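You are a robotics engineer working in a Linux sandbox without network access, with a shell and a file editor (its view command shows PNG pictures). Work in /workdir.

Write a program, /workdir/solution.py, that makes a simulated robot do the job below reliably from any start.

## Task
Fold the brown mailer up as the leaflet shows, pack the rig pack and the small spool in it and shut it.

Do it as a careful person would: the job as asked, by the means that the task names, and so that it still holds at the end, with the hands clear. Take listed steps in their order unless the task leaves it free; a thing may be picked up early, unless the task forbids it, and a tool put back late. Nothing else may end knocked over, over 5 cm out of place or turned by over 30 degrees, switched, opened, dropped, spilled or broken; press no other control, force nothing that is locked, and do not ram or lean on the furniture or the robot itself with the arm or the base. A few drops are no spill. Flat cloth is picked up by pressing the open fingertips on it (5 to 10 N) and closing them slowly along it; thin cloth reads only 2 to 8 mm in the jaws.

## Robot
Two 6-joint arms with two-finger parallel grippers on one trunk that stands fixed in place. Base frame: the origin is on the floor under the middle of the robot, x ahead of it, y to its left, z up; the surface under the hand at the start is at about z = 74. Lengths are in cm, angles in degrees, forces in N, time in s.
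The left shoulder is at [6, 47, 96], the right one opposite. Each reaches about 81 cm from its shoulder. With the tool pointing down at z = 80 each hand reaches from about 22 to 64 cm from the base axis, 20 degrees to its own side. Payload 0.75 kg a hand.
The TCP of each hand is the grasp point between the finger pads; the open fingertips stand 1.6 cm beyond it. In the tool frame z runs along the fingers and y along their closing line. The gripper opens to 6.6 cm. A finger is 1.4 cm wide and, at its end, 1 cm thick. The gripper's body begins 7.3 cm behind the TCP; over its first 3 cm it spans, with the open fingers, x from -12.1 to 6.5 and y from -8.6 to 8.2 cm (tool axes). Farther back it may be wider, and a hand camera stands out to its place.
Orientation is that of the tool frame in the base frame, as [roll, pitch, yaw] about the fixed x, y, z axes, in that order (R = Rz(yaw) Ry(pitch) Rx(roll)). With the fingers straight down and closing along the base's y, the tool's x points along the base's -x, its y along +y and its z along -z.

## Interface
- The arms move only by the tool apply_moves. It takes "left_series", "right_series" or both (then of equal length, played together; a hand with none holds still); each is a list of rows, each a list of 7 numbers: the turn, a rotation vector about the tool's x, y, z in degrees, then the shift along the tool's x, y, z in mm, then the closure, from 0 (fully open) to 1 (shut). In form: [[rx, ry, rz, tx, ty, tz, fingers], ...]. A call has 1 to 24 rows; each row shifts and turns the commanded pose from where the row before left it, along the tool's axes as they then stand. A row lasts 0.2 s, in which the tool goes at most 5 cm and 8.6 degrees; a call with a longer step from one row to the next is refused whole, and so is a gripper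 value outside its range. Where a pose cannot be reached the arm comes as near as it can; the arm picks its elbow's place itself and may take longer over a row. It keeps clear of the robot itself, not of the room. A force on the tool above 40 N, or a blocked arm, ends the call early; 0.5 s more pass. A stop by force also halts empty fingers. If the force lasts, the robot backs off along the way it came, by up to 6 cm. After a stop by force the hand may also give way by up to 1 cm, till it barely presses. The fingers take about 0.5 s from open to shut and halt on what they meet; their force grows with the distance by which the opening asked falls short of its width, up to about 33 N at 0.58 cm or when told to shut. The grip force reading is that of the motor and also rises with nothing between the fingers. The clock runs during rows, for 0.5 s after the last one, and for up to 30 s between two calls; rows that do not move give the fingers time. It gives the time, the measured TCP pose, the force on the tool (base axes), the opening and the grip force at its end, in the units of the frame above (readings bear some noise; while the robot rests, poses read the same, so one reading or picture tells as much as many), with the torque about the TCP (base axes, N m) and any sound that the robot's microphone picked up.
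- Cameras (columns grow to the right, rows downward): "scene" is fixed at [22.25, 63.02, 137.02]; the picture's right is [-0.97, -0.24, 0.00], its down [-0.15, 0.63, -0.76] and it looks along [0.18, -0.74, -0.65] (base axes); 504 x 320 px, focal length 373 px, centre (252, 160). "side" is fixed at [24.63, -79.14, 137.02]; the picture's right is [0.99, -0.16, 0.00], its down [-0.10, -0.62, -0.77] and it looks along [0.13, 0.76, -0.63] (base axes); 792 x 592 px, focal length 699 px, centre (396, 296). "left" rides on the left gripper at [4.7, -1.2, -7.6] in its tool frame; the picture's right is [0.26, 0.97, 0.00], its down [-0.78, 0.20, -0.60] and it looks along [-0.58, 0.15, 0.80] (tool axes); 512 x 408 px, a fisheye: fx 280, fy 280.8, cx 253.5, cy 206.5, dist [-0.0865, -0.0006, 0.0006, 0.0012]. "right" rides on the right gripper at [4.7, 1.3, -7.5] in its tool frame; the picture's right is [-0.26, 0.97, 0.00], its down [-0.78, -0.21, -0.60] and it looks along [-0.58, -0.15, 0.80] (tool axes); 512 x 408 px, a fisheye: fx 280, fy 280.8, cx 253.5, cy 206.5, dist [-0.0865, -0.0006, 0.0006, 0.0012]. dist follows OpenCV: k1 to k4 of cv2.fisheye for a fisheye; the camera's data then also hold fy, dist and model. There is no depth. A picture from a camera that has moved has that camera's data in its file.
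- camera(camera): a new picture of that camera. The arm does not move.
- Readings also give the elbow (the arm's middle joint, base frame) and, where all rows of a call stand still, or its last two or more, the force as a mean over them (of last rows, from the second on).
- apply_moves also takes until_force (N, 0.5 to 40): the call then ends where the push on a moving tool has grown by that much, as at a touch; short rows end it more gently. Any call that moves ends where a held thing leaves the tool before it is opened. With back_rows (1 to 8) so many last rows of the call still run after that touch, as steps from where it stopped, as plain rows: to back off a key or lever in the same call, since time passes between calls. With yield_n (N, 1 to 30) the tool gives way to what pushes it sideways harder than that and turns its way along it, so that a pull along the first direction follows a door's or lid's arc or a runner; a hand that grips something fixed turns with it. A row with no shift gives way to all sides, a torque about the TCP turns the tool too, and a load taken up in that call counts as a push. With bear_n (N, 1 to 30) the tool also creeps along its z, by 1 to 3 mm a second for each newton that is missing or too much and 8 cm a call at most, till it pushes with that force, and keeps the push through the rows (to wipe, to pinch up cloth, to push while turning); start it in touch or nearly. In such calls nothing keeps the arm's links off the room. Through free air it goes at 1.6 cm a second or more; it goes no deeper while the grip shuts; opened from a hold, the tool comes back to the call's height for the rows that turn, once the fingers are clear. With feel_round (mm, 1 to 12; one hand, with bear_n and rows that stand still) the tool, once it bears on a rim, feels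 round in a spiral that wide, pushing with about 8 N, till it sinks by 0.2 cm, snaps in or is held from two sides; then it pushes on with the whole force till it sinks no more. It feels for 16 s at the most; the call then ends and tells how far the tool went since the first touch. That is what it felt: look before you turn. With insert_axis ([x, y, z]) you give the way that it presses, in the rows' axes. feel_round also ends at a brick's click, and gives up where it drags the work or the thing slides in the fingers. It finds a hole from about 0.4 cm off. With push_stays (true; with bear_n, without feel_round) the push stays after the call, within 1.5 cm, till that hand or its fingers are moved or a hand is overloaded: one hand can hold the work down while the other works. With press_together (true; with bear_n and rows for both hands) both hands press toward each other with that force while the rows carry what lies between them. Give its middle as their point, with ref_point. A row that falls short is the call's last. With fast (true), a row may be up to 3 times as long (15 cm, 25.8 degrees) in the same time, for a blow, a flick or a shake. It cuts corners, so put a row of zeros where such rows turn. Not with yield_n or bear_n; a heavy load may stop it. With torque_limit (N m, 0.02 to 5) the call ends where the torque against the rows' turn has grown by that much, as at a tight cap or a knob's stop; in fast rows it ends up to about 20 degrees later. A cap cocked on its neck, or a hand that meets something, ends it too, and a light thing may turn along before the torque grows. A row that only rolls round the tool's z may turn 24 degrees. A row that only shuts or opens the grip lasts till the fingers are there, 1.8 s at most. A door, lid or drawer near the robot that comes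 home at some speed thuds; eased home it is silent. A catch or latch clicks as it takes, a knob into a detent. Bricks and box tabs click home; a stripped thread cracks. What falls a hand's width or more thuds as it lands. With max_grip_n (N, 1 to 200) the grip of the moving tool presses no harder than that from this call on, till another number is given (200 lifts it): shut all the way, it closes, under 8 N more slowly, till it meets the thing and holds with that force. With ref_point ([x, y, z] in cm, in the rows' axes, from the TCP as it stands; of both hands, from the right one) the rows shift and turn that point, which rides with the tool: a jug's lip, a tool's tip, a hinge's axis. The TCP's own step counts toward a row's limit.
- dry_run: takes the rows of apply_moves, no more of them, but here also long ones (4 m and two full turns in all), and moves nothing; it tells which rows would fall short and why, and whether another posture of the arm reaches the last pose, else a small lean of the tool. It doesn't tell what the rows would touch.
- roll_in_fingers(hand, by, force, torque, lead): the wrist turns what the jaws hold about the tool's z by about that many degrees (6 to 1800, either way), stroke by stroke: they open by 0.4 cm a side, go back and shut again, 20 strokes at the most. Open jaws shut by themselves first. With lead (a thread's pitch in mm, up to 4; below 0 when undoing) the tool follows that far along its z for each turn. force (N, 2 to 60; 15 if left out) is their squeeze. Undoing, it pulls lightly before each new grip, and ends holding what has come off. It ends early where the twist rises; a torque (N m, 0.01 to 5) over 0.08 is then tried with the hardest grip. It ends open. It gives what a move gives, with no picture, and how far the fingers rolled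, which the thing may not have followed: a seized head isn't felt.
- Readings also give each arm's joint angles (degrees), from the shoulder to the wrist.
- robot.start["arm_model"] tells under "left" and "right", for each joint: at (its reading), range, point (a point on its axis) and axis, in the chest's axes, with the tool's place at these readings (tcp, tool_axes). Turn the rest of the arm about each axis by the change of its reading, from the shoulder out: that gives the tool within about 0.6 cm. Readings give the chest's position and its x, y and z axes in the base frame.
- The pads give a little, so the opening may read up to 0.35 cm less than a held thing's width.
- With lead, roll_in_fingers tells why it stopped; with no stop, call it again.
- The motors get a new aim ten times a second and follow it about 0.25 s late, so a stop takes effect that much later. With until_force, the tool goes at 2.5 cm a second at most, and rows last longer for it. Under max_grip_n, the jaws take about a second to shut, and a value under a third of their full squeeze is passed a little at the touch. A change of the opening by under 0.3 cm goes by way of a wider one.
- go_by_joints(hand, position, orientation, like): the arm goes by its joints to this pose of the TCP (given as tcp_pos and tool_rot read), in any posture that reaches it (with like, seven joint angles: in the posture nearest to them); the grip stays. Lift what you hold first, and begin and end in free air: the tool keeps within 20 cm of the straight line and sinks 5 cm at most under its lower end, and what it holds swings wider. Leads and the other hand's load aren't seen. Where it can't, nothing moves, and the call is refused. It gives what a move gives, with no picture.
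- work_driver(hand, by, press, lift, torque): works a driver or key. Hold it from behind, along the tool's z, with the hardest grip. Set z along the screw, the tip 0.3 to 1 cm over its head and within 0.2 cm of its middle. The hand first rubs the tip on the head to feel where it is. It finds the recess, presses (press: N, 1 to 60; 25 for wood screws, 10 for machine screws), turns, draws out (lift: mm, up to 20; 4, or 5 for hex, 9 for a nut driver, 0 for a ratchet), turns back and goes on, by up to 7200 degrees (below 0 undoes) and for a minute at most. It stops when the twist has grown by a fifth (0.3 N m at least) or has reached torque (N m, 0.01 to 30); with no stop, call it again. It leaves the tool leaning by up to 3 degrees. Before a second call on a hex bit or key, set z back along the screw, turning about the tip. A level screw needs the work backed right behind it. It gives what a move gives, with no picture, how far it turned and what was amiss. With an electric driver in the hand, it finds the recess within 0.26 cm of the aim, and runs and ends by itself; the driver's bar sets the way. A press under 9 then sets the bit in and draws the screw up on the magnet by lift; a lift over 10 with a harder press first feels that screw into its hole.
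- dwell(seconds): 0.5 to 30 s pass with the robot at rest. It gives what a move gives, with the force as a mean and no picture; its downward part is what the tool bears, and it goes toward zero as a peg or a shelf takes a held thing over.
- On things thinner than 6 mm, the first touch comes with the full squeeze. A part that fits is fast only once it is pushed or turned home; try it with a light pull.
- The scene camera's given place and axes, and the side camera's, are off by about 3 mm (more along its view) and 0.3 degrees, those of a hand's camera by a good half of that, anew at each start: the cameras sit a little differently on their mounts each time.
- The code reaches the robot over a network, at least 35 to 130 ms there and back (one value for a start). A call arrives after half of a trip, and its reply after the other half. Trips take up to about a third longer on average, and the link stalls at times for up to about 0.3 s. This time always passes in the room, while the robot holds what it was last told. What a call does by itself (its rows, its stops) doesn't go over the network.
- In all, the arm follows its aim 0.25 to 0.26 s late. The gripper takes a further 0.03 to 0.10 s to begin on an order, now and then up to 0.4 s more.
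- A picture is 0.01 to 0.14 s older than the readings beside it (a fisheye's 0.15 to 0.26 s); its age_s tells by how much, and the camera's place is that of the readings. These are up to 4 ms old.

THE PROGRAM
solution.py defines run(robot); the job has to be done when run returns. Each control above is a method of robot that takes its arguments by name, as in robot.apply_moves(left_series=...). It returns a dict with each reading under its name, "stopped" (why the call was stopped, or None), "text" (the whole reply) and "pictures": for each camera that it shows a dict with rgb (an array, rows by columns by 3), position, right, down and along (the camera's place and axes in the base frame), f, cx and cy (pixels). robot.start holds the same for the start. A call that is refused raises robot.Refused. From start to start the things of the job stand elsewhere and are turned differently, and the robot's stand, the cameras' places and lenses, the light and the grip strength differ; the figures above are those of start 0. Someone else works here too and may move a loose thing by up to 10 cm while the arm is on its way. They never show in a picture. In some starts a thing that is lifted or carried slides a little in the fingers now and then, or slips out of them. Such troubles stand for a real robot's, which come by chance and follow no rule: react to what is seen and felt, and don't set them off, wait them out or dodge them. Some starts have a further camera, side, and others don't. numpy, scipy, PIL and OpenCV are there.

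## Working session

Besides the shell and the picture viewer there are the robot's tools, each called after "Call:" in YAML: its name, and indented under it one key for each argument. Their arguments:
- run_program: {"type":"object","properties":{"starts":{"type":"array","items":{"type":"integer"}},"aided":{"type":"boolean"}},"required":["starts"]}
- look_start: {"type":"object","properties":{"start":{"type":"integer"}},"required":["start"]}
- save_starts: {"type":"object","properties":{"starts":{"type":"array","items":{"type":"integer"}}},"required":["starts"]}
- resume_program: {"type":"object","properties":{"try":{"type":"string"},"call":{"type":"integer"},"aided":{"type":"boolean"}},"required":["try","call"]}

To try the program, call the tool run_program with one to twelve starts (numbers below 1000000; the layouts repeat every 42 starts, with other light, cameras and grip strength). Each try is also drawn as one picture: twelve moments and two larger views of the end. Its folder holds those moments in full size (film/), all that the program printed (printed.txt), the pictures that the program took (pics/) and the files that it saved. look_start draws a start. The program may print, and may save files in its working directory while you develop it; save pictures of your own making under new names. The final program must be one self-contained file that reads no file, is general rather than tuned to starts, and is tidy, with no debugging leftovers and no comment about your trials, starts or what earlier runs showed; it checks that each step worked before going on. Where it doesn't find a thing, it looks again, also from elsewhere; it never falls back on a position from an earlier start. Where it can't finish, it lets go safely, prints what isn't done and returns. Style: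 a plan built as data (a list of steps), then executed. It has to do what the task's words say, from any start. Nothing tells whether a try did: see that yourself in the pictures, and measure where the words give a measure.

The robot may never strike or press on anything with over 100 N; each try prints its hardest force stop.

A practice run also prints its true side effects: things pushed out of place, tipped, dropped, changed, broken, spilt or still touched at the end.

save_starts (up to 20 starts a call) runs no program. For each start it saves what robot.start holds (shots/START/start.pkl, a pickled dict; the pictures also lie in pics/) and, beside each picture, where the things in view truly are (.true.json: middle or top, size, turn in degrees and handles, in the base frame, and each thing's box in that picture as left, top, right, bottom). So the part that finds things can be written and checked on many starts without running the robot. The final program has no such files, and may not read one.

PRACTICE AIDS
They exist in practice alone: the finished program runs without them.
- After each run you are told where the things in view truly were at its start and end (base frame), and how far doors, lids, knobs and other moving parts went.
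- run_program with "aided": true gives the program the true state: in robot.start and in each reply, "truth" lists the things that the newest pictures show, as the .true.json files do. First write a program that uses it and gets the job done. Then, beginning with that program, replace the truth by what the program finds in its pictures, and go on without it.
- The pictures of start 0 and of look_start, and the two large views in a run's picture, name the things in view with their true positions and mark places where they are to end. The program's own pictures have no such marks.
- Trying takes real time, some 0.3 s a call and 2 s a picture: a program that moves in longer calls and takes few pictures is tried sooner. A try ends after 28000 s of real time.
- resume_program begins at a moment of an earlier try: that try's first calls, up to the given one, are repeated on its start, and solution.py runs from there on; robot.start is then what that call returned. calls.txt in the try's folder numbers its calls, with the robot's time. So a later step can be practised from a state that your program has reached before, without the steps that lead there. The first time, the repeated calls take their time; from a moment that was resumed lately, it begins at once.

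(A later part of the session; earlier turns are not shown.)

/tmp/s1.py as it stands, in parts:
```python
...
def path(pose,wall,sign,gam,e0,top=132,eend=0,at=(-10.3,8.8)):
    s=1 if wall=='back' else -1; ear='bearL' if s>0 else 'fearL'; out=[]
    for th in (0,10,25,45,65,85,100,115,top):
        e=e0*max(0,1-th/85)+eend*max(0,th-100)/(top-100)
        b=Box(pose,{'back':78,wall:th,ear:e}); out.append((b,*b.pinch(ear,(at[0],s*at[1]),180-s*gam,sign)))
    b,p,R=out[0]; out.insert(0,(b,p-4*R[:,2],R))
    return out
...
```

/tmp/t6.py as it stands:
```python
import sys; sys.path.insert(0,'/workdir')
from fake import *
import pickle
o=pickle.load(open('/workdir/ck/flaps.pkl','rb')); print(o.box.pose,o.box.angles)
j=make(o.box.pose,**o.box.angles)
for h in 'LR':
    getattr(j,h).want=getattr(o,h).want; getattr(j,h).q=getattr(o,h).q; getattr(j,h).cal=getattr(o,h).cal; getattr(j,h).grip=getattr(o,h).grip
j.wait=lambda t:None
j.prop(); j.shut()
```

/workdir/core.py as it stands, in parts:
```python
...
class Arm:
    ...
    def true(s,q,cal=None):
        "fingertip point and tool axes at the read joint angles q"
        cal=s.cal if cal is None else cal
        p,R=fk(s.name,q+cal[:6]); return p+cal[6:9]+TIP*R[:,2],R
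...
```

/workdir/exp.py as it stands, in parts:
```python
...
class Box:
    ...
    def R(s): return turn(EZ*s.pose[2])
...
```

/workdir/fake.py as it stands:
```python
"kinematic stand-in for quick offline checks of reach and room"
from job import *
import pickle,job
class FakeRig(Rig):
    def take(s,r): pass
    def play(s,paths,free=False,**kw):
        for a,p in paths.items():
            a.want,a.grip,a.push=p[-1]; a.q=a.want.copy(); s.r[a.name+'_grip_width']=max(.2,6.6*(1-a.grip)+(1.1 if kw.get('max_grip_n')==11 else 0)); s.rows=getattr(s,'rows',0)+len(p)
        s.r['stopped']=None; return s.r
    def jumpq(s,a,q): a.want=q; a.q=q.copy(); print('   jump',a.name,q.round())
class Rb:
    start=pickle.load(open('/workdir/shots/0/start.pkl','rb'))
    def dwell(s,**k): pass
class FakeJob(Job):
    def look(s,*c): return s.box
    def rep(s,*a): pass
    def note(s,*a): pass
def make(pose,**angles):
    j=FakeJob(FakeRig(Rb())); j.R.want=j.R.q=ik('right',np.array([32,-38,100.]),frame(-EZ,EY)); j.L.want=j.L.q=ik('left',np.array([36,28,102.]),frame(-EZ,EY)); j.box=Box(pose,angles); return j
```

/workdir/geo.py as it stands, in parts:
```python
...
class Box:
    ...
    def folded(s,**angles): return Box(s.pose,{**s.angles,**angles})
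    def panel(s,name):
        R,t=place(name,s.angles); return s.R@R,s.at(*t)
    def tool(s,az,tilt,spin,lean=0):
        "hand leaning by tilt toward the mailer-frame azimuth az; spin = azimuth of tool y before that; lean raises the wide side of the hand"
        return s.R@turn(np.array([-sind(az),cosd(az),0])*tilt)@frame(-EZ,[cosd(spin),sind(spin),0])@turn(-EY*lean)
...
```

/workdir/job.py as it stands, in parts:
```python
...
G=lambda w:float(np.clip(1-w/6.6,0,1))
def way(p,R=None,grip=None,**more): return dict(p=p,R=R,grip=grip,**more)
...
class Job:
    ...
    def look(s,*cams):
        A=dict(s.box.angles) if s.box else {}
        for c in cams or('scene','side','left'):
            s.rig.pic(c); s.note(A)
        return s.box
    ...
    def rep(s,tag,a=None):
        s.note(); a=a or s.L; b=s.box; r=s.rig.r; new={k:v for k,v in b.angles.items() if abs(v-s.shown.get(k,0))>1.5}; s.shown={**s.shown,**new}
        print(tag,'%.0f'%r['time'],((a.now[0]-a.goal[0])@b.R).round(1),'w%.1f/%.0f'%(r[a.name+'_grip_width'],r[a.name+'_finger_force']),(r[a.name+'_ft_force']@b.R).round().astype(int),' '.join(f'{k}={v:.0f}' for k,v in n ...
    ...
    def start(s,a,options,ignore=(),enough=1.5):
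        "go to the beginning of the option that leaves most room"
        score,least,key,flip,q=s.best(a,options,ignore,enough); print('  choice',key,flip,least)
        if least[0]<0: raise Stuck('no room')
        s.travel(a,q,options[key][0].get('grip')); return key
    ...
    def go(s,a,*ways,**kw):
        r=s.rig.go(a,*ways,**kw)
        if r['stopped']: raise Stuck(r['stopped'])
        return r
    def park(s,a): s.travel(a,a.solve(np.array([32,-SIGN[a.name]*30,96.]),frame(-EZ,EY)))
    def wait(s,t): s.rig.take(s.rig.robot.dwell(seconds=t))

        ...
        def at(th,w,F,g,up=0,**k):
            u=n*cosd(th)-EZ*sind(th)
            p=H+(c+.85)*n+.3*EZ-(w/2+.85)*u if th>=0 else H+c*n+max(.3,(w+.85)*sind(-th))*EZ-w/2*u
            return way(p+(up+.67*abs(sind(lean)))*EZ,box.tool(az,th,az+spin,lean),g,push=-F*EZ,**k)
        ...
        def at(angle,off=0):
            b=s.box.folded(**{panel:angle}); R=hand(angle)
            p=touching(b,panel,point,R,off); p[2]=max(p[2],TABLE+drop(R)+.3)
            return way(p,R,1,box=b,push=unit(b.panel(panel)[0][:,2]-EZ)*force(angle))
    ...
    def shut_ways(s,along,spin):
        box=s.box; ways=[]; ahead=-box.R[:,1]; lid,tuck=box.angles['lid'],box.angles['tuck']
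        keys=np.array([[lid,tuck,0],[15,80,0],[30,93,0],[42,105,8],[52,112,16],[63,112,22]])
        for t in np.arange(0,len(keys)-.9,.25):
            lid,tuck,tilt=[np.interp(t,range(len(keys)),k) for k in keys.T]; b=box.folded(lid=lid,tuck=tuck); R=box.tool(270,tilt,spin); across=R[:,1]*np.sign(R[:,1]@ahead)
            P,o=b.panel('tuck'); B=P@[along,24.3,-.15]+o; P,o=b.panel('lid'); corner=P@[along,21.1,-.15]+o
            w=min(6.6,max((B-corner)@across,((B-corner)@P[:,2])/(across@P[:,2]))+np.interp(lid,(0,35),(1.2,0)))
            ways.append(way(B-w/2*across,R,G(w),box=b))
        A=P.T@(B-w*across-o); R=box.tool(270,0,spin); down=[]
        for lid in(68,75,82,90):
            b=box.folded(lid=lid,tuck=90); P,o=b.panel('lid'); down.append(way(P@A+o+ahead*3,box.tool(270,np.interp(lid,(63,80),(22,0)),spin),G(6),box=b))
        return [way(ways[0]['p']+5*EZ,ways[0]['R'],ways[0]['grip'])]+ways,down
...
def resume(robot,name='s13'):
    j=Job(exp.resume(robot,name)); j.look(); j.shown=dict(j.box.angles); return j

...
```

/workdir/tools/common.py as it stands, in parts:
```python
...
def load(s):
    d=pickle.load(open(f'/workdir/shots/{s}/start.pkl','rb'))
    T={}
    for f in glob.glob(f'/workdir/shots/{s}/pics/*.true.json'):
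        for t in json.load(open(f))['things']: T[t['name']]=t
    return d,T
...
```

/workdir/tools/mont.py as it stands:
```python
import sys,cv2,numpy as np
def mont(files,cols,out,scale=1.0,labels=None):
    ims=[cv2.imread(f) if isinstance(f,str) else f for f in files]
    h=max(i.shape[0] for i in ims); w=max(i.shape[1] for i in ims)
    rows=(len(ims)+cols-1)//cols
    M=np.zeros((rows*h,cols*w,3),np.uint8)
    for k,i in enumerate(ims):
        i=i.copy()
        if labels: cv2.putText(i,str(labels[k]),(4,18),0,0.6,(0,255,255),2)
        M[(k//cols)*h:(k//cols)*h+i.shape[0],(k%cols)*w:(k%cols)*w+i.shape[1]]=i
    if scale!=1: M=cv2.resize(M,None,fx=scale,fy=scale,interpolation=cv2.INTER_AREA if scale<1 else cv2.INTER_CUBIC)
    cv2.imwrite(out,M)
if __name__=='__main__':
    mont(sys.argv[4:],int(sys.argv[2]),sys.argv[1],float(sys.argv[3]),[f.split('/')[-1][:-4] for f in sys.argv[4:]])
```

Call:
resume_program:
  try: "068_start13"
  call: 356
  aided: true

```text
start 13: the program ran to its end; ended at 603 s after 30 calls; force stops 0; side effects: none; picture: runs/070_start13/film.png
truly, at the start (base frame, cm): brown mailer middle [37.4, 14.4, 74.1], turned -76.0 degrees; rig pack middle [43.8, -16.5, 75.7], turned -98.0 degrees; brown mailer inside top [37.7, 14.5, 74.3], turned -76.0 degrees; small spool middle [34.6, -15.1, 75.7], turned -98.0 degrees; order board middle [39.3, -15.8, 74.4], turned -98.0 degrees; brown mailer right inner wall middle [41.8, -3.2, 74.1], turned to -0.0 degrees (shut 90.0, open 0.0); brown mailer right wall top middle [41.0, -0.2, 74.1], turned to -0.0 degrees (shut 90.0, open 0.0); brown mailer right front ear middle [32.3, 2.0, 74.1], turned to -0.0 degrees (shut 90.0, open 0.0); brown mailer right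 outer wall middle [40.2, 3.0, 74.1], turned to -0.0 degrees (shut 90.0, open 0.0); brown mailer right back ear middle [47.7, 5.9, 74.1], turned to 0.0 degrees (shut 90.0, open 0.0); brown mailer front wall middle [29.6, 12.4, 74.1], turned to 0.0 degrees (shut 90.0, open 0.0); brown mailer left front ear middle [27.1, 22.8, 74.1], turned to -0.0 degrees (shut 90.0, open 0.0); brown mailer left outer wall middle [34.5, 25.8, 74.1], turned to -0.0 degrees (shut 90.0, open 0.0); brown mailer back wall middle [45.2, 16.3, 74.1], turned to -0.0 degrees (shut 90.0, open 0.0); yellow beaded hook middle [27.7, -35.8, 75.6], turned -82.0 degrees; brown mailer left wall top middle [33.7, 28.9, 74.1], turned to -0.0 degrees (shut 90.0, open 0.0)
truly, at the end (base frame, cm): brown mailer middle [29.7, 11.7, 74.1], turned -89.0 degrees; rig pack middle [43.8, -16.5, 75.7], turned -98.0 degrees; small spool middle [34.6, -15.1, 75.7], turned -98.0 degrees; brown mailer tuck flap middle [24.5, 11.6, 86.0], turned to 47.1 degrees (shut 90.0, open 0.0); brown mailer back wall middle [34.8, 11.8, 77.1], turned to 91.3 degrees (shut 90.0, open 0.0); brown mailer right wall top middle [29.9, 3.2, 79.9], turned to 94.7 degrees (shut 90.0, open 0.0); brown mailer lid middle [30.9, 11.7, 83.1], turned to 49.0 degrees (shut 90.0, open 0.0); brown mailer right lid wing middle [29.7, 4.2, 81.5], turned to 95.4 degrees (shut 90.0, open 0.0); brown mailer right outer wall middle [29.9, 2.9, 77.1], turned to 89.5 degrees (shut 90.0, open 0.0); brown mailer front wall middle [24.5, 11.6, 77.0], turned to 88.6 degrees (shut 90.0, open 0.0); brown mailer left lid wing middle [29.4, 19.4, 81.5], turned to 90.4 degrees (shut 90.0, open 0.0); brown mailer left wall top middle [29.5, 20.2, 80.0], turned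 to 90.2 degrees (shut 90.0, open 0.0); brown mailer left outer wall middle [29.5, 20.6, 77.1], turned to 89.5 degrees (shut 90.0, open 0.0); order board middle [39.3, -15.8, 74.4], turned -98.0 degrees; mailer leaflet middle [76.5, 15.6, 87.3], turned -85.0 degrees; yellow beaded hook middle [27.7, -35.8, 75.6], turned -82.0 degrees
truly, parts that move: brown mailer right inner wall turns from 90 (shut) to 0 (open) degrees: -0 at the start, -0 to 84.6 on the way, 84.6 at the end; brown mailer right wall top turns from 90 (shut) to 0 (open) degrees: -0 at the start, -0 to 94.8 on the way, 94.7 at the end; brown mailer right front ear turns from 90 (shut) to 0 (open) degrees: -0 at the start, -0 to 89.4 on the way, 89.4 at the end; brown mailer right outer wall turns from 90 (shut) to 0 (open) degrees: -0 at the start, -0 to 89.6 on the way, 89.5 at the end; brown mailer right back ear turns from 90 (shut) to 0 (open) degrees: 0 at the start, 0 to 0 on the way, 0 at the end; brown mailer front wall turns from 90 (shut) to 0 (open) degrees: 0 at the start, 0 to 88.6 on the way, 88.6 at the end; brown mailer left front ear turns from 90 (shut) to 0 (open) degrees: -0 at the start, -0 to -0 on the way, -0 at the end; brown mailer left outer wall turns from 90 (shut) to 0 (open) degrees: -0 at the start, -0 to 89.5 on the way, 89.5 at the end
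check 568 [-0.1 -0.1 -0.1] w2.7/0 [ 3  2 -2] wingL=90 outerR=90 bearR=90 front=88 back=91 tuck=57 bearL=89 wingR=96 outerL=90 topL=90 fearR=89 innerL=89 lid=-16 topR=95 innerR=84 fearL=89 [ 30.1  11.7 -86. ] 
  choice (15, 58, 225) False (1.2, 'lid')
prop 575 [-0.1  0.  -0.4] w0.0/16 [-2  4 -2]  [ 29.6  11.8 -88. ] 
  choice (3, 90) False (3.0, 'robot')
shut 6 582 [ 0.1 -0.   0.2] w4.2/0 [2 3 2] tuck=82 lid=13 [ 29.5  11.7 -88. ] 
      {'lid': 15, 'tuck': 80}
shut 10 583 [ 0.2 -0.2  0. ] w4.3/2 [0 0 5] tuck=90 lid=32 [ 29.7  11.7 -88. ] 
      {'lid': 30, 'tuck': 93}
shut 14 585 [0.3 0.  0.5] w4.6/0 [3 1 2] tuck=92 lid=43 [ 30.1  11.7 -87. ] 
      {'lid': 42, 'tuck': 105}
   !! ['stopped in row 4 (left hand): the held thing left the tool; the commanded pose is now the measured one']
shut 18 589 [ 0.1 -0.2  0.2] w4.1/1 [4 0 1] lid=58 [ 30.5  11.7 -88. ] 
      {'lid': 52, 'tuck': 112}
shut 22 591 [ 0.2 -0.2  0. ] w4.5/1 [ 1 -2  2] tuck=89 lid=68 [ 30.5  11.7 -88. ] 
      {'lid': 63, 'tuck': 112}
down 593 [0.1 0.2 0.3] w6.0/1 [0 0 0] tuck=71 lid=63 [ 30.4  11.7 -88. ] 
down 594 [0.1 0.1 0.2] w6.0/0 [-2 -2  2] tuck=58 lid=74 [ 30.4  11.7 -88. ] 
down 595 [0.2 0.  0.1] w5.9/0 [-4 -2  3] tuck=55 lid=84 [ 30.4  11.7 -88. ] 
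down 596 [0.2 0.2 0.7] w5.9/0 [-1 -4 13] tuck=38 lid=86 [ 30.4  11.7 -88. ] 
pressed 597 [0.2 0.2 0.6] w5.9/0 [-1 -1 16] tuck=35 [ 30.4  11.7 -88. ] 
left 602 [ 0.3 -0.1  0.2] w6.0/0 [ 0  1 -2] tuck=47 lid=49 [ 29.7  11.7 -89. ]
```

```bash
cd /workdir; ls runs/070_start13/film runs/070_start13/pics | head -60; cat runs/070_start13/calls.txt | tail -32
```

```text
runs/070_start13/film:
00_568s.png
01_568s.png
02_568s.png
03_568s.png
04_575s.png
05_575s.png
06_591s.png
07_591s.png
08_602s.png
09_602s.png
10_603s.png
11_603s.png

runs/070_start13/pics:
415_left.json
415_left.png
416_scene.json
416_scene.png
417_side.json
417_side.png
418_left.json
418_left.png
421_scene.json
421_scene.png
422_side.json
422_side.png
423_left.json
423_left.png
433_scene.json
433_scene.png
434_side.json
434_side.png
435_left.json
435_left.png
443_scene.json
443_scene.png
444_side.json
444_side.png
445_left.json
445_left.png
355 567.9 s camera
356 568.0 s camera
357 568.1 s camera
358 568.2 s camera
359 568.3 s camera
360 573.5 s apply_moves
361 574.7 s apply_moves
362 574.8 s camera
363 574.9 s camera
364 575.0 s camera
365 578.5 s go_by_joints
366 579.5 s apply_moves
367 581.5 s apply_moves
368 582.9 s apply_moves
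369 584.8 s apply_moves
370 586.6 s apply_moves
371 587.4 s go_by_joints
372 588.9 s apply_moves
373 590.8 s apply_moves
374 590.9 s camera
375 591.0 s camera
376 591.1 s camera
377 592.8 s apply_moves
378 593.8 s apply_moves
379 595.0 s apply_moves
380 595.8 s apply_moves
381 597.2 s apply_moves
382 598.8 s apply_moves
383 602.4 s dwell
384 602.5 s camera
385 602.6 s camera
386 602.7 s camera
```

View /workdir/runs/070_start13/film.png

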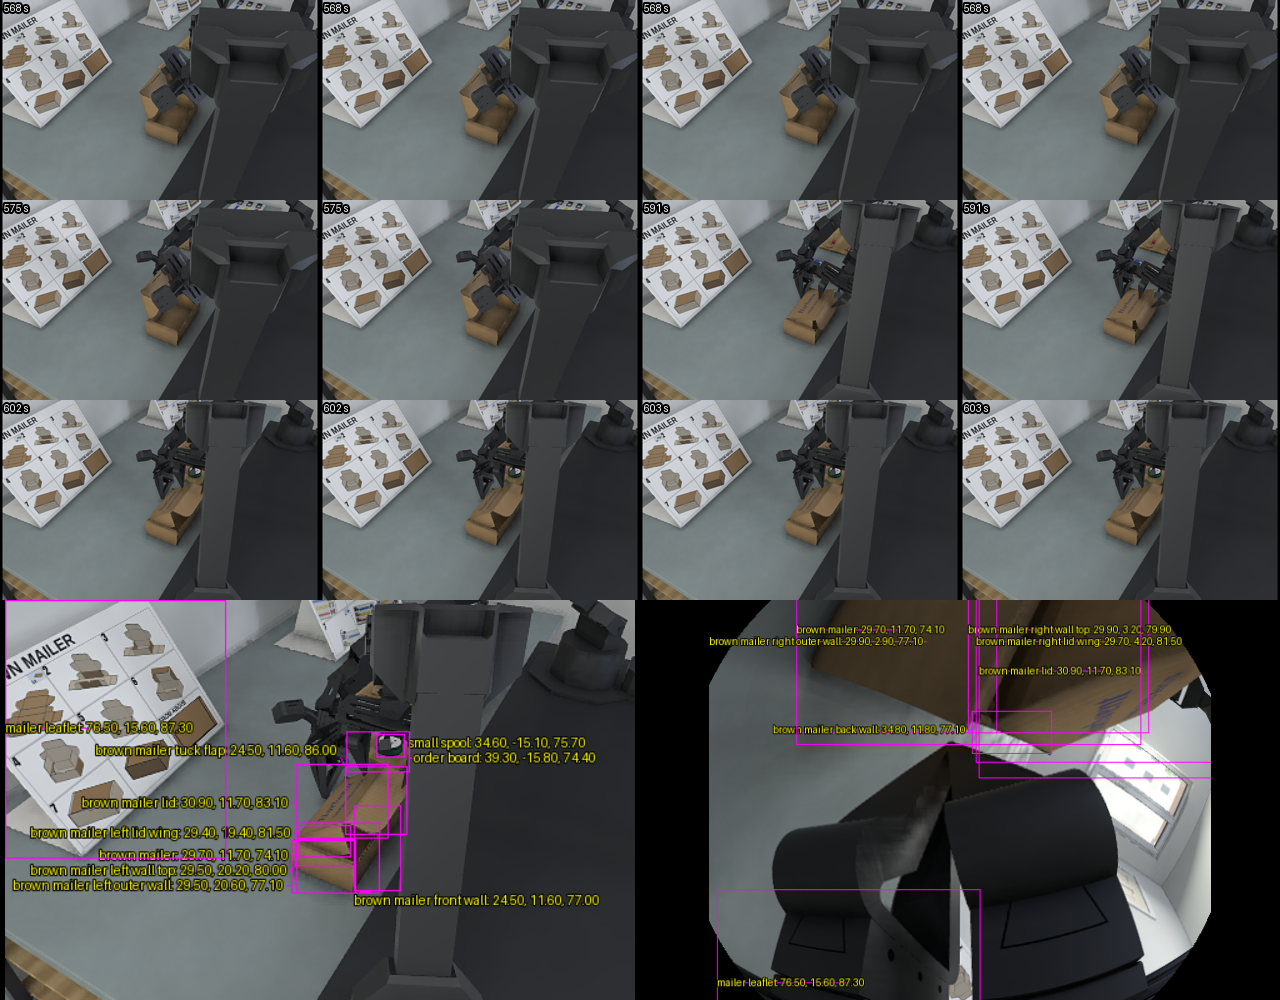

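```bash
cd /workdir; python - <<'E'
s=open('job.py').read()
s=s.replace("keys=np.array([[lid,tuck,0],[15,80,0],[30,93,0],[42,105,8],[52,112,16],[63,112,22]])","keys=np.array([[lid,tuck,0],[15,80,0],[30,95,0],[44,112,10],[55,120,19],[68,118,28]])")
s=s.replace("b=box.folded(lid=lid,tuck=tuck); R=box.tool(270,tilt,spin)","b=Box(box.pose-[*(ahead[:2]*max(tuck-70,0)*.028),0],box.angles).folded(lid=lid,tuck=tuck); R=box.tool(270,tilt,spin)")
s=s.replace("""        for lid in(68,75,82,90):
            b=box.folded(lid=lid,tuck=90); P,o=b.panel('lid'); down.append(way(P@A+o+ahead*3,box.tool(270,np.interp(lid,(63,80),(22,0)),spin),G(6),box=b))""","""        for lid in(70,76,82,90):
            b=box.folded(lid=lid,tuck=90); P,o=b.panel('lid'); R=box.tool(270,np.interp(lid,(68,82),(20,0)),spin); down.append(way(P@A+o+R[:,1]*np.sign(R[:,1]@ahead)*3.2,R,G(6.4),box=b))""")
open('job.py','w').write(s)
E
python /tmp/t6.py
```

```text
[ 30.1  11.8 -86. ] {'wingL': 90.5, 'outerR': 89.5, 'bearR': 89.5, 'front': 88.4, 'back': 91.3, 'tuck': 55.8, 'bearL': 89.4, 'wingR': 95.5, 'outerL': 89.5, 'tip': 0.0, 'topL': 90.2, 'fearR': 89.4, 'innerL': 89.1, 'lid': -15.4, 'topR': 94.7, 'innerR': 84.5, 'fearL': 89.4}
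  choice (15, 58, 270) False (1.2, 'lid')
  choice (3, 90) False (1.2, 'arm')
   jump left [ 64. -12. 134.  93. -27.  46.]
   jump left [ 48.  28.  56.   5.  90. -34.]
   jump left [ 48.  28.  64.   5.  90. -34.]
      {'lid': 15, 'tuck': 80}
      {'lid': 30, 'tuck': 95}
      {'lid': 44, 'tuck': 112}
      {'lid': 55, 'tuck': 120}
      {'lid': 68, 'tuck': 118}
```

Call:
resume_program:
  try: "068_start13"
  call: 356
  aided: true

```text
start 13: the program ran to its end; ended at 600 s after 28 calls; force stops 0; side effects: none; picture: runs/071_start13/film.png
truly, at the start (base frame, cm): brown mailer middle [37.4, 14.4, 74.1], turned -76.0 degrees; rig pack middle [43.8, -16.5, 75.7], turned -98.0 degrees; brown mailer inside top [37.7, 14.5, 74.3], turned -76.0 degrees; small spool middle [34.6, -15.1, 75.7], turned -98.0 degrees; order board middle [39.3, -15.8, 74.4], turned -98.0 degrees; brown mailer right inner wall middle [41.8, -3.2, 74.1], turned to -0.0 degrees (shut 90.0, open 0.0); brown mailer right wall top middle [41.0, -0.2, 74.1], turned to -0.0 degrees (shut 90.0, open 0.0); brown mailer right front ear middle [32.3, 2.0, 74.1], turned to -0.0 degrees (shut 90.0, open 0.0); brown mailer right outer wall middle [40.2, 3.0, 74.1], turned to -0.0 degrees (shut 90.0, open 0.0); brown mailer right back ear middle [47.7, 5.9, 74.1], turned to 0.0 degrees (shut 90.0, open 0.0); brown mailer front wall middle [29.6, 12.4, 74.1], turned to 0.0 degrees (shut 90.0, open 0.0); brown mailer left front ear middle [27.1, 22.8, 74.1], turned to -0.0 degrees (shut 90.0, open 0.0); brown mailer left outer wall middle [34.5, 25.8, 74.1], turned to -0.0 degrees (shut 90.0, open 0.0); brown mailer back wall middle [45.2, 16.3, 74.1], turned to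 -0.0 degrees (shut 90.0, open 0.0); yellow beaded hook middle [27.7, -35.8, 75.6], turned -82.0 degrees; brown mailer left wall top middle [33.7, 28.9, 74.1], turned to -0.0 degrees (shut 90.0, open 0.0)
truly, at the end (base frame, cm): brown mailer middle [27.4, 12.1, 74.1], turned -89.0 degrees; rig pack middle [43.8, -16.5, 75.7], turned -98.0 degrees; small spool middle [34.6, -15.1, 75.7], turned -98.0 degrees; brown mailer back wall middle [32.5, 12.2, 77.1], turned to 91.3 degrees (shut 90.0, open 0.0); brown mailer lid middle [27.6, 12.1, 81.3], turned to 73.2 degrees (shut 90.0, open 0.0); brown mailer tuck flap middle [22.5, 12.0, 80.1], turned to 99.2 degrees (shut 90.0, open 0.0); brown mailer right wall top middle [27.6, 3.6, 79.9], turned to 94.7 degrees (shut 90.0, open 0.0); brown mailer right lid wing middle [27.2, 4.6, 79.3], turned to 95.4 degrees (shut 90.0, open 0.0); brown mailer right outer wall middle [27.6, 3.2, 77.1], turned to 89.5 degrees (shut 90.0, open 0.0); brown mailer right front ear middle [24.4, 3.5, 77.1], turned to 89.4 degrees (shut 90.0, open 0.0); brown mailer front wall middle [22.0, 12.0, 77.0], turned to 84.8 degrees (shut 90.0, open 0.0); brown mailer left lid wing middle [26.8, 19.8, 79.3], turned to 90.4 degrees (shut 90.0, open 0.0); brown mailer left wall top middle [27.2, 20.6, 80.0], turned to 90.2 degrees (shut 90.0, open 0.0); brown mailer left inner wall middle [27.2, 20.2, 77.1], turned to 89.1 degrees (shut 90.0, open 0.0); brown mailer left front ear middle [24.0, 20.5, 77.1], turned to 89.4 degrees (shut 90.0, open 0.0); brown mailer left outer wall middle [27.2, 20.9, 77.1], turned to 89.5 degrees (shut 90.0, open 0.0)
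truly, parts that move: brown mailer right inner wall turns from 90 (shut) to 0 (open) degrees: -0 at the start, -0 to 84.6 on the way, 84.6 at the end; brown mailer right wall top turns from 90 (shut) to 0 (open) degrees: -0 at the start, -0 to 94.8 on the way, 94.7 at the end; brown mailer right front ear turns from 90 (shut) to 0 (open) degrees: -0 at the start, -0 to 89.4 on the way, 89.4 at the end; brown mailer right outer wall turns from 90 (shut) to 0 (open) degrees: -0 at the start, -0 to 89.6 on the way, 89.5 at the end; brown mailer right back ear turns from 90 (shut) to 0 (open) degrees: 0 at the start, 0 to 0 on the way, 0 at the end; brown mailer front wall turns from 90 (shut) to 0 (open) degrees: 0 at the start, 0 to 88.4 on the way, 84.8 at the end; brown mailer left front ear turns from 90 (shut) to 0 (open) degrees: -0 at the start, -0 to 89.4 on the way, 89.4 at the end; brown mailer left outer wall turns from 90 (shut) to 0 (open) degrees: -0 at the start, -0 to 89.5 on the way, 89.5 at the end
check 568 [-0.1 -0.1 -0.1] w2.7/0 [ 3  2 -2] wingL=90 outerR=90 bearR=90 front=88 back=91 tuck=57 bearL=89 wingR=96 outerL=90 topL=90 fearR=89 innerL=89 lid=-16 topR=95 innerR=84 fearL=89 [ 30.1  11.7 -86. ] 
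  choice (15, 58, 225) False (1.2, 'lid')
prop 575 [-0.1  0.  -0.4] w0.0/16 [-2  3 -2]  [ 29.6  11.8 -89. ] 
  choice (3, 90) False (2.1, 'robot')
shut 6 581 [ 0.2 -0.1  0.1] w4.2/0 [4 2 2] tuck=85 lid=12 [ 29.6  11.7 -89. ] 
      {'lid': 15, 'tuck': 80}
shut 10 583 [ 0.1 -0.   0.1] w4.3/2 [ 1 -1  5] tuck=94 lid=30 [ 30.3  11.8 -88. ] 
      {'lid': 30, 'tuck': 95}
shut 14 584 [ 0.3 -0.1  0.6] w3.9/2 [ 2 -1  4] tuck=113 lid=40 [ 30.4  11.8 -88. ] 
      {'lid': 44, 'tuck': 112}
shut 18 586 [ 0.3 -0.1  0.2] w3.8/1 [0 1 4] tuck=127 lid=52 [ 30.4  11.9 -89. ] 
      {'lid': 55, 'tuck': 120}
shut 22 588 [0.3 0.  0.3] w4.3/3 [ 0 -2  5] tuck=123 lid=64 [ 30.5  11.9 -89. ] 
      {'lid': 68, 'tuck': 118}
down 589 [0.4 0.5 1.1] w6.5/5 [2 1 4] front=85 tuck=110 lid=47 [ 27.7  11.7 -88. ] 
down 591 [0.3 0.3 0.5] w6.3/3 [-2 -1  6] tuck=112 lid=62 [ 27.4  11.7 -88. ] 
down 592 [0.4 0.3 0.7] w6.3/3 [-5 -3  9] tuck=106 lid=69 [ 27.4  11.7 -88. ] 
down 593 [0.4 0.2 0.8] w6.5/6 [ 0 -3 14] tuck=99 lid=80 [ 27.5  11.7 -88. ] 
pressed 594 [0.4 0.1 0.6] w6.5/3 [ 2 -2  9] tuck=94 lid=83 [ 27.5  11.7 -88. ] 
left 599 [0.1 0.2 0.2] w6.4/0 [ 2  0 -2] tuck=99 lid=73 [ 27.4  12.1 -89. ]
```

```bash
cd /workdir; tail -3 runs/071_start13/calls.txt; cat > solution.py <<'E'
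import sys; sys.path.insert(0,'/workdir')
from job import *
def run(robot):
    j=resume(robot); j.box=j.box.folded(fearL=90,bearL=90,bearR=90,fearR=90,innerL=90,innerR=90,topL=90,topR=90,outerL=90,outerR=90,wingL=90,wingR=90)
    a=j.L; box=j.box; print(box.pose,box.angles)
    options={}
    for spin in(0,90,180,270):
        R=box.tool(0,0,spin); options[spin]=[way(box.at(0,-3.3,12),R,1),way(box.at(0,-3.3,8.5)),way(box.at(0,-3.3,6.2))]
    R=options[j.start(a,options,('lid','tuck'))][0]['R']
    for z,f in((8.5,0),(7.5,0),(7,0),(6.6,0),(6.2,0),(6.1,10),(6.1,20),(6.1,28)):
        j.go(a,way(box.at(0,-3.3,z),R,1,push=-f*EZ,rows=2)); j.rep(f'z {z} {f}')
    j.go(a,way(box.at(0,-3.3,6.5),push=0*EZ,rows=2),way(box.at(0,-3.3,12))); j.wait(3); j.look(); j.rep('left'); j.wait(10); j.look(); j.rep('later'); j.park(j.R); j.park(a); j.look()
E
```

```text
382 599.4 s camera
383 599.5 s camera
384 599.6 s camera
```

Call:
resume_program:
  try: "071_start13"
  call: 384
  aided: true

```text
start 13: the program ran to its end; ended at 638 s after 28 calls; force stops 0; side effects: none; picture: runs/072_start13/film.png
truly, at the start (base frame, cm): brown mailer middle [37.4, 14.4, 74.1], turned -76.0 degrees; rig pack middle [43.8, -16.5, 75.7], turned -98.0 degrees; brown mailer inside top [37.7, 14.5, 74.3], turned -76.0 degrees; small spool middle [34.6, -15.1, 75.7], turned -98.0 degrees; order board middle [39.3, -15.8, 74.4], turned -98.0 degrees; brown mailer right inner wall middle [41.8, -3.2, 74.1], turned to -0.0 degrees (shut 90.0, open 0.0); brown mailer right wall top middle [41.0, -0.2, 74.1], turned to -0.0 degrees (shut 90.0, open 0.0); brown mailer right front ear middle [32.3, 2.0, 74.1], turned to -0.0 degrees (shut 90.0, open 0.0); brown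 mailer right outer wall middle [40.2, 3.0, 74.1], turned to -0.0 degrees (shut 90.0, open 0.0); brown mailer right back ear middle [47.7, 5.9, 74.1], turned to 0.0 degrees (shut 90.0, open 0.0); brown mailer front wall middle [29.6, 12.4, 74.1], turned to 0.0 degrees (shut 90.0, open 0.0); brown mailer left front ear middle [27.1, 22.8, 74.1], turned to -0.0 degrees (shut 90.0, open 0.0); brown mailer left outer wall middle [34.5, 25.8, 74.1], turned to -0.0 degrees (shut 90.0, open 0.0); brown mailer back wall middle [45.2, 16.3, 74.1], turned to -0.0 degrees (shut 90.0, open 0.0); yellow beaded hook middle [27.7, -35.8, 75.6], turned -82.0 degrees; brown mailer left wall top middle [33.7, 28.9, 74.1], turned to -0.0 degrees (shut 90.0, open 0.0)
truly, at the end (base frame, cm): brown mailer middle [27.7, 12.4, 74.1], turned -89.0 degrees; rig pack middle [43.8, -16.5, 75.7], turned -98.0 degrees; brown mailer inside top [28.1, 12.4, 74.3], turned -89.0 degrees; small spool middle [34.6, -15.1, 75.7], turned -98.0 degrees; brown mailer left wall top middle [27.5, 20.9, 80.0], turned to 90.2 degrees (shut 90.0, open 0.0); brown mailer left lid wing middle [27.6, 20.0, 77.6], turned to 90.4 degrees (shut 90.0, open 0.0); brown mailer left outer wall middle [27.5, 21.2, 77.1], turned to 89.5 degrees (shut 90.0, open 0.0); brown mailer left inner wall middle [27.5, 20.5, 77.1], turned to 89.1 degrees (shut 90.0, open 0.0); yellow beaded hook middle [27.7, -35.8, 75.6], turned -82.0 degrees; blue beaded hook middle [36.2, -37.6, 75.6], turned -96.0 degrees; brown mailer left front ear middle [24.3, 20.8, 77.1], turned to 89.4 degrees (shut 90.0, open 0.0); brown mailer lid middle [27.7, 12.4, 79.7], turned to 91.3 degrees (shut 90.0, open 0.0); red beaded hook middle [45.9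, -36.2, 75.6], turned -76.0 degrees; brown mailer back wall middle [32.7, 12.5, 77.1], turned to 91.3 degrees (shut 90.0, open 0.0); order board middle [39.3, -15.8, 74.4], turned -98.0 degrees; yellow rig braid middle [29.0, -46.3, 75.0]
truly, parts that move: brown mailer right inner wall turns from 90 (shut) to 0 (open) degrees: -0 at the start, -0 to 84.6 on the way, 84.6 at the end; brown mailer right wall top turns from 90 (shut) to 0 (open) degrees: -0 at the start, -0 to 94.8 on the way, 94.7 at the end; brown mailer right front ear turns from 90 (shut) to 0 (open) degrees: -0 at the start, -0 to 89.4 on the way, 89.4 at the end; brown mailer right outer wall turns from 90 (shut) to 0 (open) degrees: -0 at the start, -0 to 89.6 on the way, 89.5 at the end; brown mailer right back ear turns from 90 (shut) to 0 (open) degrees: 0 at the start, 0 to 0 on the way, 0 at the end; brown mailer front wall turns from 90 (shut) to 0 (open) degrees: 0 at the start, 0 to 88.4 on the way, 84.8 at the end; brown mailer left front ear turns from 90 (shut) to 0 (open) degrees: -0 at the start, -0 to 89.4 on the way, 89.4 at the end; brown mailer left outer wall turns from 90 (shut) to 0 (open) degrees: -0 at the start, -0 to 89.5 on the way, 89.5 at the end
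[ 27.4  12.1 -89. ] {'back': 91.3, 'lid': 73.2, 'topR': 90, 'innerR': 90, 'wingR': 90, 'outerR': 90, 'tuck': 99.2, 'fearR': 90, 'front': 84.8, 'wingL': 90, 'topL': 90, 'innerL': 90, 'fearL': 90, 'bearL': 90, 'bearR': 90, 'outerL': 90}
  choice 90 False (3.3, 'robot')
z 8.5 0 605 [ 0.1 -0.1  0.1] w0.0/15 [0 0 3] lid=75 fearL=89 bearL=90 bearR=90 outerL=90 [ 27.4  12.1 -89. ] 
z 7.5 0 606 [ 0.1 -0.1  0.2] w0.0/15 [ 1 -1  3] lid=80 tuck=96 [ 27.6  12.1 -89. ] 
z 7 0 607 [0.  0.1 0.2] w0.0/15 [0 0 2] lid=83 tuck=94 [ 27.8  12.1 -89. ] 
z 6.6 0 608 [0.1 0.  0.2] w0.0/16 [0 0 3] lid=86 tuck=92 [ 27.8  12.1 -89. ] 
z 6.2 0 609 [0.1 0.  0.1] w0.0/15 [1 1 3] lid=89 tuck=90 [ 27.8  12.1 -89. ] 
z 6.1 10 610 [-0.  -0.   0.2] w0.0/15 [1 0 3]  [ 27.8  12.1 -89. ] 
z 6.1 20 611 [-0.2 -0.1 -0.2] w0.0/15 [ 1  1 10] lid=91 tuck=88 [ 27.7  12.3 -89. ] 
z 6.1 28 612 [-0.2 -0.1 -0.2] w0.0/16 [ 3  1 19]  [ 27.7  12.3 -89. ] 
left 617 [ 0.1 -0.1  0.1] w0.0/16 [ 1  1 -2]  [ 27.7  12.4 -89. ] 
later 628 [ 0.3 -0.1  0.4] w0.0/15 [ 2  1 -1]  [ 27.7  12.4 -89. ]
```

```bash
cd /workdir; ls runs/072_start13/pics | tail -6; python tools/mont.py view/a.png 2 1 $(ls runs/072_start13/pics/*side.png | tail -1) $(ls runs/072_start13/pics/*scene.png | tail -1)
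```

```text
471_scene.json
471_scene.png
472_side.json
472_side.png
473_left.json
473_left.png
```

View /workdir/view/a.png

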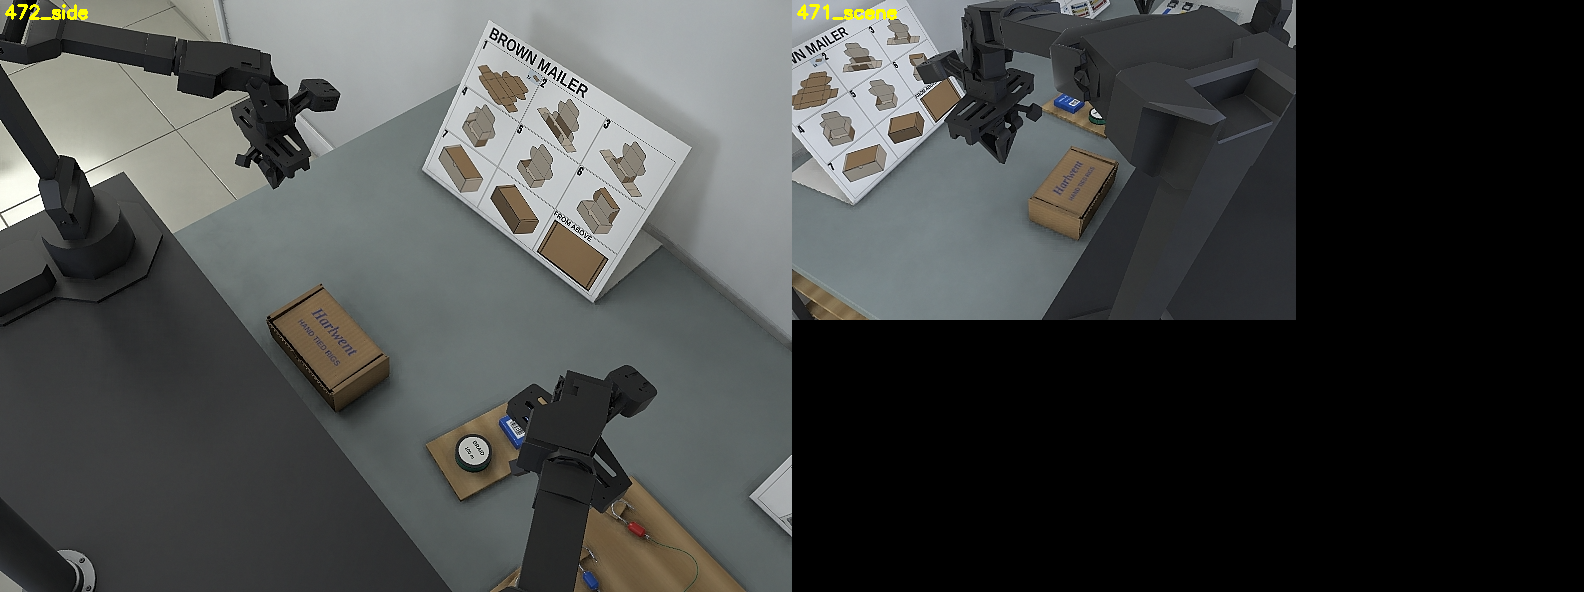

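```bash
cd /workdir; cat tools/common.py; cat tools/top.py; ls shots/0 shots/0/pics; python - <<'E'
import json,glob,pickle,numpy as np
for s in range(42):
    T={}
    for f in glob.glob(f'shots/{s}/**/*.true.json',recursive=True):
        d=json.load(open(f)); d=d if isinstance(d,list) else d.get('things',d)
        for t in d: T[t['name']]=t
    st=pickle.load(open(f'shots/{s}/start.pkl','rb'))
    g=lambda n:('%5.1f %5.1f %4.0f'%(*T[n]['centre'][:2],T[n]['yaw']) if n in T else ' '*16)
    print(s,'S' if 'side' in st['pictures'] else '-','|',g('brown mailer'),'|',g('order board'),'|',g('rig pack'),'|',g('small spool'),'|',g('mailer leaflet'), T['brown mailer']['centre'][2] if 'brown mailer' in T else '')
E
```

```text
import json,glob,pickle,numpy as np,cv2
def load(s):
    d=pickle.load(open(f'/workdir/shots/{s}/start.pkl','rb'))
    T={}
    for f in glob.glob(f'/workdir/shots/{s}/pics/*.true.json'):
        for t in json.load(open(f))['things']: T[t['name']]=t
    return d,T
def project(c,P):
    R=np.array([c['right'],c['down'],c['along']]); q=(np.asarray(P)-np.array(c['position']))@R.T
    if c.get('model')=='fisheye':
        r=np.hypot(q[...,0],q[...,1])+1e-9; th=np.arctan2(r,q[...,2]); k=c['dist']; t2=th*th
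        d=th*(1+t2*(k[0]+t2*(k[1]+t2*(k[2]+t2*k[3]))))/r
        return np.stack([c['cx']+c['f']*d*q[...,0],c['cy']+c['fy']*d*q[...,1]],-1)
    return np.stack([c['cx']+c['f']*q[...,0]/q[...,2],c['cy']+c['f']*q[...,1]/q[...,2]],-1)
def loadpic(path):
    c=json.load(open(path[:-4]+'.json')); c['rgb']=cv2.imread(path)[...,::-1].copy()
    for k in ('position','right','down','along'): c[k]=np.array(c[k])
    return c
import sys; sys.path.insert(0,'/workdir/tools'); sys.path.insert(0,'/workdir')
from common import *
import numpy as np, cv2
from core import OUT,turn
S=3.2; xs=np.arange(90,10,-1/S); ys=np.arange(60,-40,-1/S)
P=np.stack([*np.meshgrid(xs,ys,indexing='ij'),np.full((len(xs),len(ys)),74.)],-1)
tiles=[]
for s in map(int,sys.argv[2:]):
    st,T=load(s); best=None
    for cam in('scene','side'):
        c=dict(st['pictures'][cam]); uv=project(c,P).astype(np.float32); im=cv2.remap(np.ascontiguousarray(c['rgb']),uv[...,0],uv[...,1],cv2.INTER_LINEAR)
        if best is None: best=im
        else:
            use=im.astype(int).sum(-1)>np.maximum(230,0); dark=best.astype(int).sum(-1)<230
            best[use&dark]=im[use&dark]
    px=lambda x,y:(int((60-y)*S),int((90-x)*S))
    for x in range(20,90,10): cv2.line(best,px(x,60),px(x,57),(255,0,0))
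    cv2.line(best,px(18,60),px(18,-40),(255,0,0)); cv2.line(best,px(90,0),px(10,0),(0,0,255))
    m=T['brown mailer']; o=OUT@turn([0,0,m['yaw']])[:2,:2].T+m['centre'][:2]
    cv2.polylines(best,[np.array([px(*p) for p in o])],True,(255,255,0))
    cv2.putText(best,str(s),(3,14),0,.5,(255,0,255),2); tiles.append(best)
while len(tiles)%6: tiles.append(tiles[0]*0)
cv2.imwrite(sys.argv[1],np.vstack([np.hstack(tiles[i:i+6]) for i in range(0,len(tiles),6)])[...,::-1])
shots/0:
pics
start.pkl

shots/0/pics:
000_left.json
000_left.png
000_left.true.json
000_right.json
000_right.png
000_right.true.json
000_scene.json
000_scene.png
000_scene.true.json
000_side.json
000_side.png
000_side.true.json
0 S |  35.6   3.3  -72 |  36.5 -31.6  -92 |  41.0 -31.7  -92 |  31.7 -31.4  -92 |                  74.1
1 S |  32.1  15.0 -107 |                  |  54.7 -21.8 -114 |  46.2 -18.0 -114 |                  74.1
2 S |  32.1   1.8  -85 |                  |  48.4 -17.0  -14 |  46.1 -26.0  -14 |                  74.1
3 S |  42.2   9.3  -62 |  49.6 -29.4   10 |  48.8 -25.0   10 |  50.5 -34.1   10 |                  74.1
4 S |  30.9   6.6  -57 |                  |  48.0 -28.4   74 |  56.9 -31.0   74 |                  74.1
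5 S |  36.6  16.7  -69 |  40.1 -12.5 -111 |  44.3 -14.1 -111 |  35.6 -10.8 -111 |                  74.1
6 S |  34.1  13.1  -96 |  37.4 -19.1   54 |  33.8 -16.5   54 |  41.3 -21.9   54 |                  74.1
7 S |  33.1  13.1  -73 |  33.5 -21.3 -104 |  37.9 -22.4 -104 |  28.8 -20.2 -104 |                  74.1
8 S |  37.9   9.3  -60 |  42.3 -26.6 -103 |  46.7 -27.6 -103 |  37.6 -25.5 -103 |                  74.1
9 S |  41.8  16.6  -67 |  46.1 -19.2  179 |  46.1 -23.7  179 |  46.2 -14.4  179 |                  74.1
10 S |  36.9  19.1 -121 |  43.4 -19.7   80 |  39.0 -18.9   80 |  48.1 -20.5   80 |                  74.1
11 S |  40.9  15.8  -96 |  42.4 -14.6  -85 |  46.9 -14.2  -85 |  37.6 -15.0  -85 |                  74.1
12 S |  33.2  19.7 -101 |  42.2 -12.6  -74 |  46.5 -11.4  -74 |  37.6 -13.9  -74 |                  74.1
13 S |  37.4  14.4  -76 |  39.3 -15.8  -98 |  43.8 -16.5  -98 |  34.6 -15.1  -98 |                  74.1
14 S |  32.6  14.0  -66 |  35.9 -17.8  -38 |  38.7 -14.3  -38 |  32.9 -21.6  -38 |                  74.1
15 S |  39.6  14.5  -63 |                  |  42.2 -14.9   35 |  47.5 -22.5   35 |                  74.1
16 S |  36.7  28.5  -79 |                  |  59.1  -5.6 -150 |  54.4   2.5 -150 |                  74.1
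17 S |  29.7  13.1  -91 |                  |  51.2 -19.0  -77 |  42.1 -21.0  -77 |                  74.1
18 S |  34.1  11.4  -73 |                  |  55.3 -24.2 -110 |  46.6 -21.0 -110 |                  74.1
19 S |  36.2   7.5 -125 |                  |  53.7 -23.4   35 |  59.0 -31.0   35 |                  74.1
20 S |  34.5   9.6  -86 |  48.3 -27.4   32 |  45.9 -23.6   32 |  50.8 -31.5   32 |                  74.1
21 S |  33.6  16.2  -98 |                  |  47.9 -11.9  120 |  55.9  -7.2  120 |                  74.1
22 S |  30.6   6.5 -117 |  45.9 -26.2 -121 |  49.8 -28.5 -121 |  41.8 -23.7 -121 |                  74.1
23 S |  31.3  25.6  -81 |  48.1  -8.7  110 |  43.9 -10.2  110 |  52.6  -7.1  110 |                  74.1
24 S |  36.4  11.4  -68 |                  |  49.7 -20.2  -45 |  43.2 -26.8  -45 |                  74.1
25 S |  36.8  12.2  -85 |  35.0 -19.5   -5 |  35.3 -15.0   -5 |  34.6 -24.3   -5 |                  74.1
26 S |  33.0  14.7 -103 |                  |  44.6 -23.3 -175 |  43.7 -14.0 -175 |                  74.1
27 S |  29.3  11.7  -13 |                  |  56.0 -13.4 -137 |  49.6  -6.7 -137 |  63.5  27.5  -65 74.1
28 S |  32.5   8.2  -98 |  33.8 -30.4 -103 |  38.2 -31.4 -103 |  29.1 -29.3 -103 |                  74.1
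29 S |  34.9  15.0 -102 |                  |  45.7 -10.9    5 |  46.6 -20.2    5 |                  74.1
30 S |  39.6  15.3  -85 |  43.7 -17.8  158 |  42.0 -21.9  158 |  45.5 -13.3  158 |                  74.1
31 S |  35.8  12.1  -82 |  38.3 -25.0  -89 |  42.8 -25.0  -89 |  33.5 -25.1  -89 |                  74.1
32 S |  37.3  13.2  -60 |  46.1 -25.5  -99 |  50.5 -26.2  -99 |  41.3 -24.7  -99 |                  74.1
33 S |  34.1  24.6 -123 |  37.3  -8.6   17 |  36.0  -4.2   17 |  38.6 -13.2   17 |                  74.1
34 S |  37.5  17.8  -81 |                  |  50.6 -17.1  -81 |  41.5 -18.6  -81 |                  74.1
35 S |  34.1  15.1 -101 |  39.5 -20.9  102 |  35.1 -21.9  102 |  44.2 -19.9  102 |                  74.1
36 S |  30.9  27.7  -85 |  45.8  -8.7 -161 |  47.3 -12.9 -161 |  44.2  -4.2 -161 |                  74.1
37 S |  40.8  21.3  -84 |                  |  50.8 -17.6  145 |  56.1 -10.0  145 |                  74.1
38 S |  38.0   9.5  -84 |                  |  46.3 -26.9  136 |  52.8 -20.3  136 |                  74.1
39 S |  33.2  20.9  -61 |                  |  41.1 -15.3   75 |  50.1 -17.8   75 |                  74.1
40 S |  34.9  20.3  -65 |  39.6 -11.2   74 |  35.3  -9.9   74 |  44.2 -12.5   74 |                  74.1
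41 S |  39.7  26.3  -67 |                  |  47.4 -12.4 -141 |  41.6  -5.2 -141 |                  74.1
```

```bash
cd /workdir; for r in 056 058 059 060 062 064 067 068; do echo $r $(ls runs/${r}_start13/pics/*.png | wc -l); done; python tools/mont.py view/a.png 4 0.8 $(ls runs/056_start13/pics/*left.png | tail -3) $(ls runs/058_start13/pics/*left.png | awk 'NR%3==0' | head -3) $(ls runs/059_start13/pics/*left.png | tail -2) $(ls runs/060_start13/pics/*left.png | awk 'NR%3==0' | head -4) $(ls runs/064_start13/pics/*right.png | head -2) $(ls runs/068_start13/pics/*left.png | tail -2)
```

```text
056 52
058 28
059 12
060 58
062 10
064 17
067 26
068 22
```

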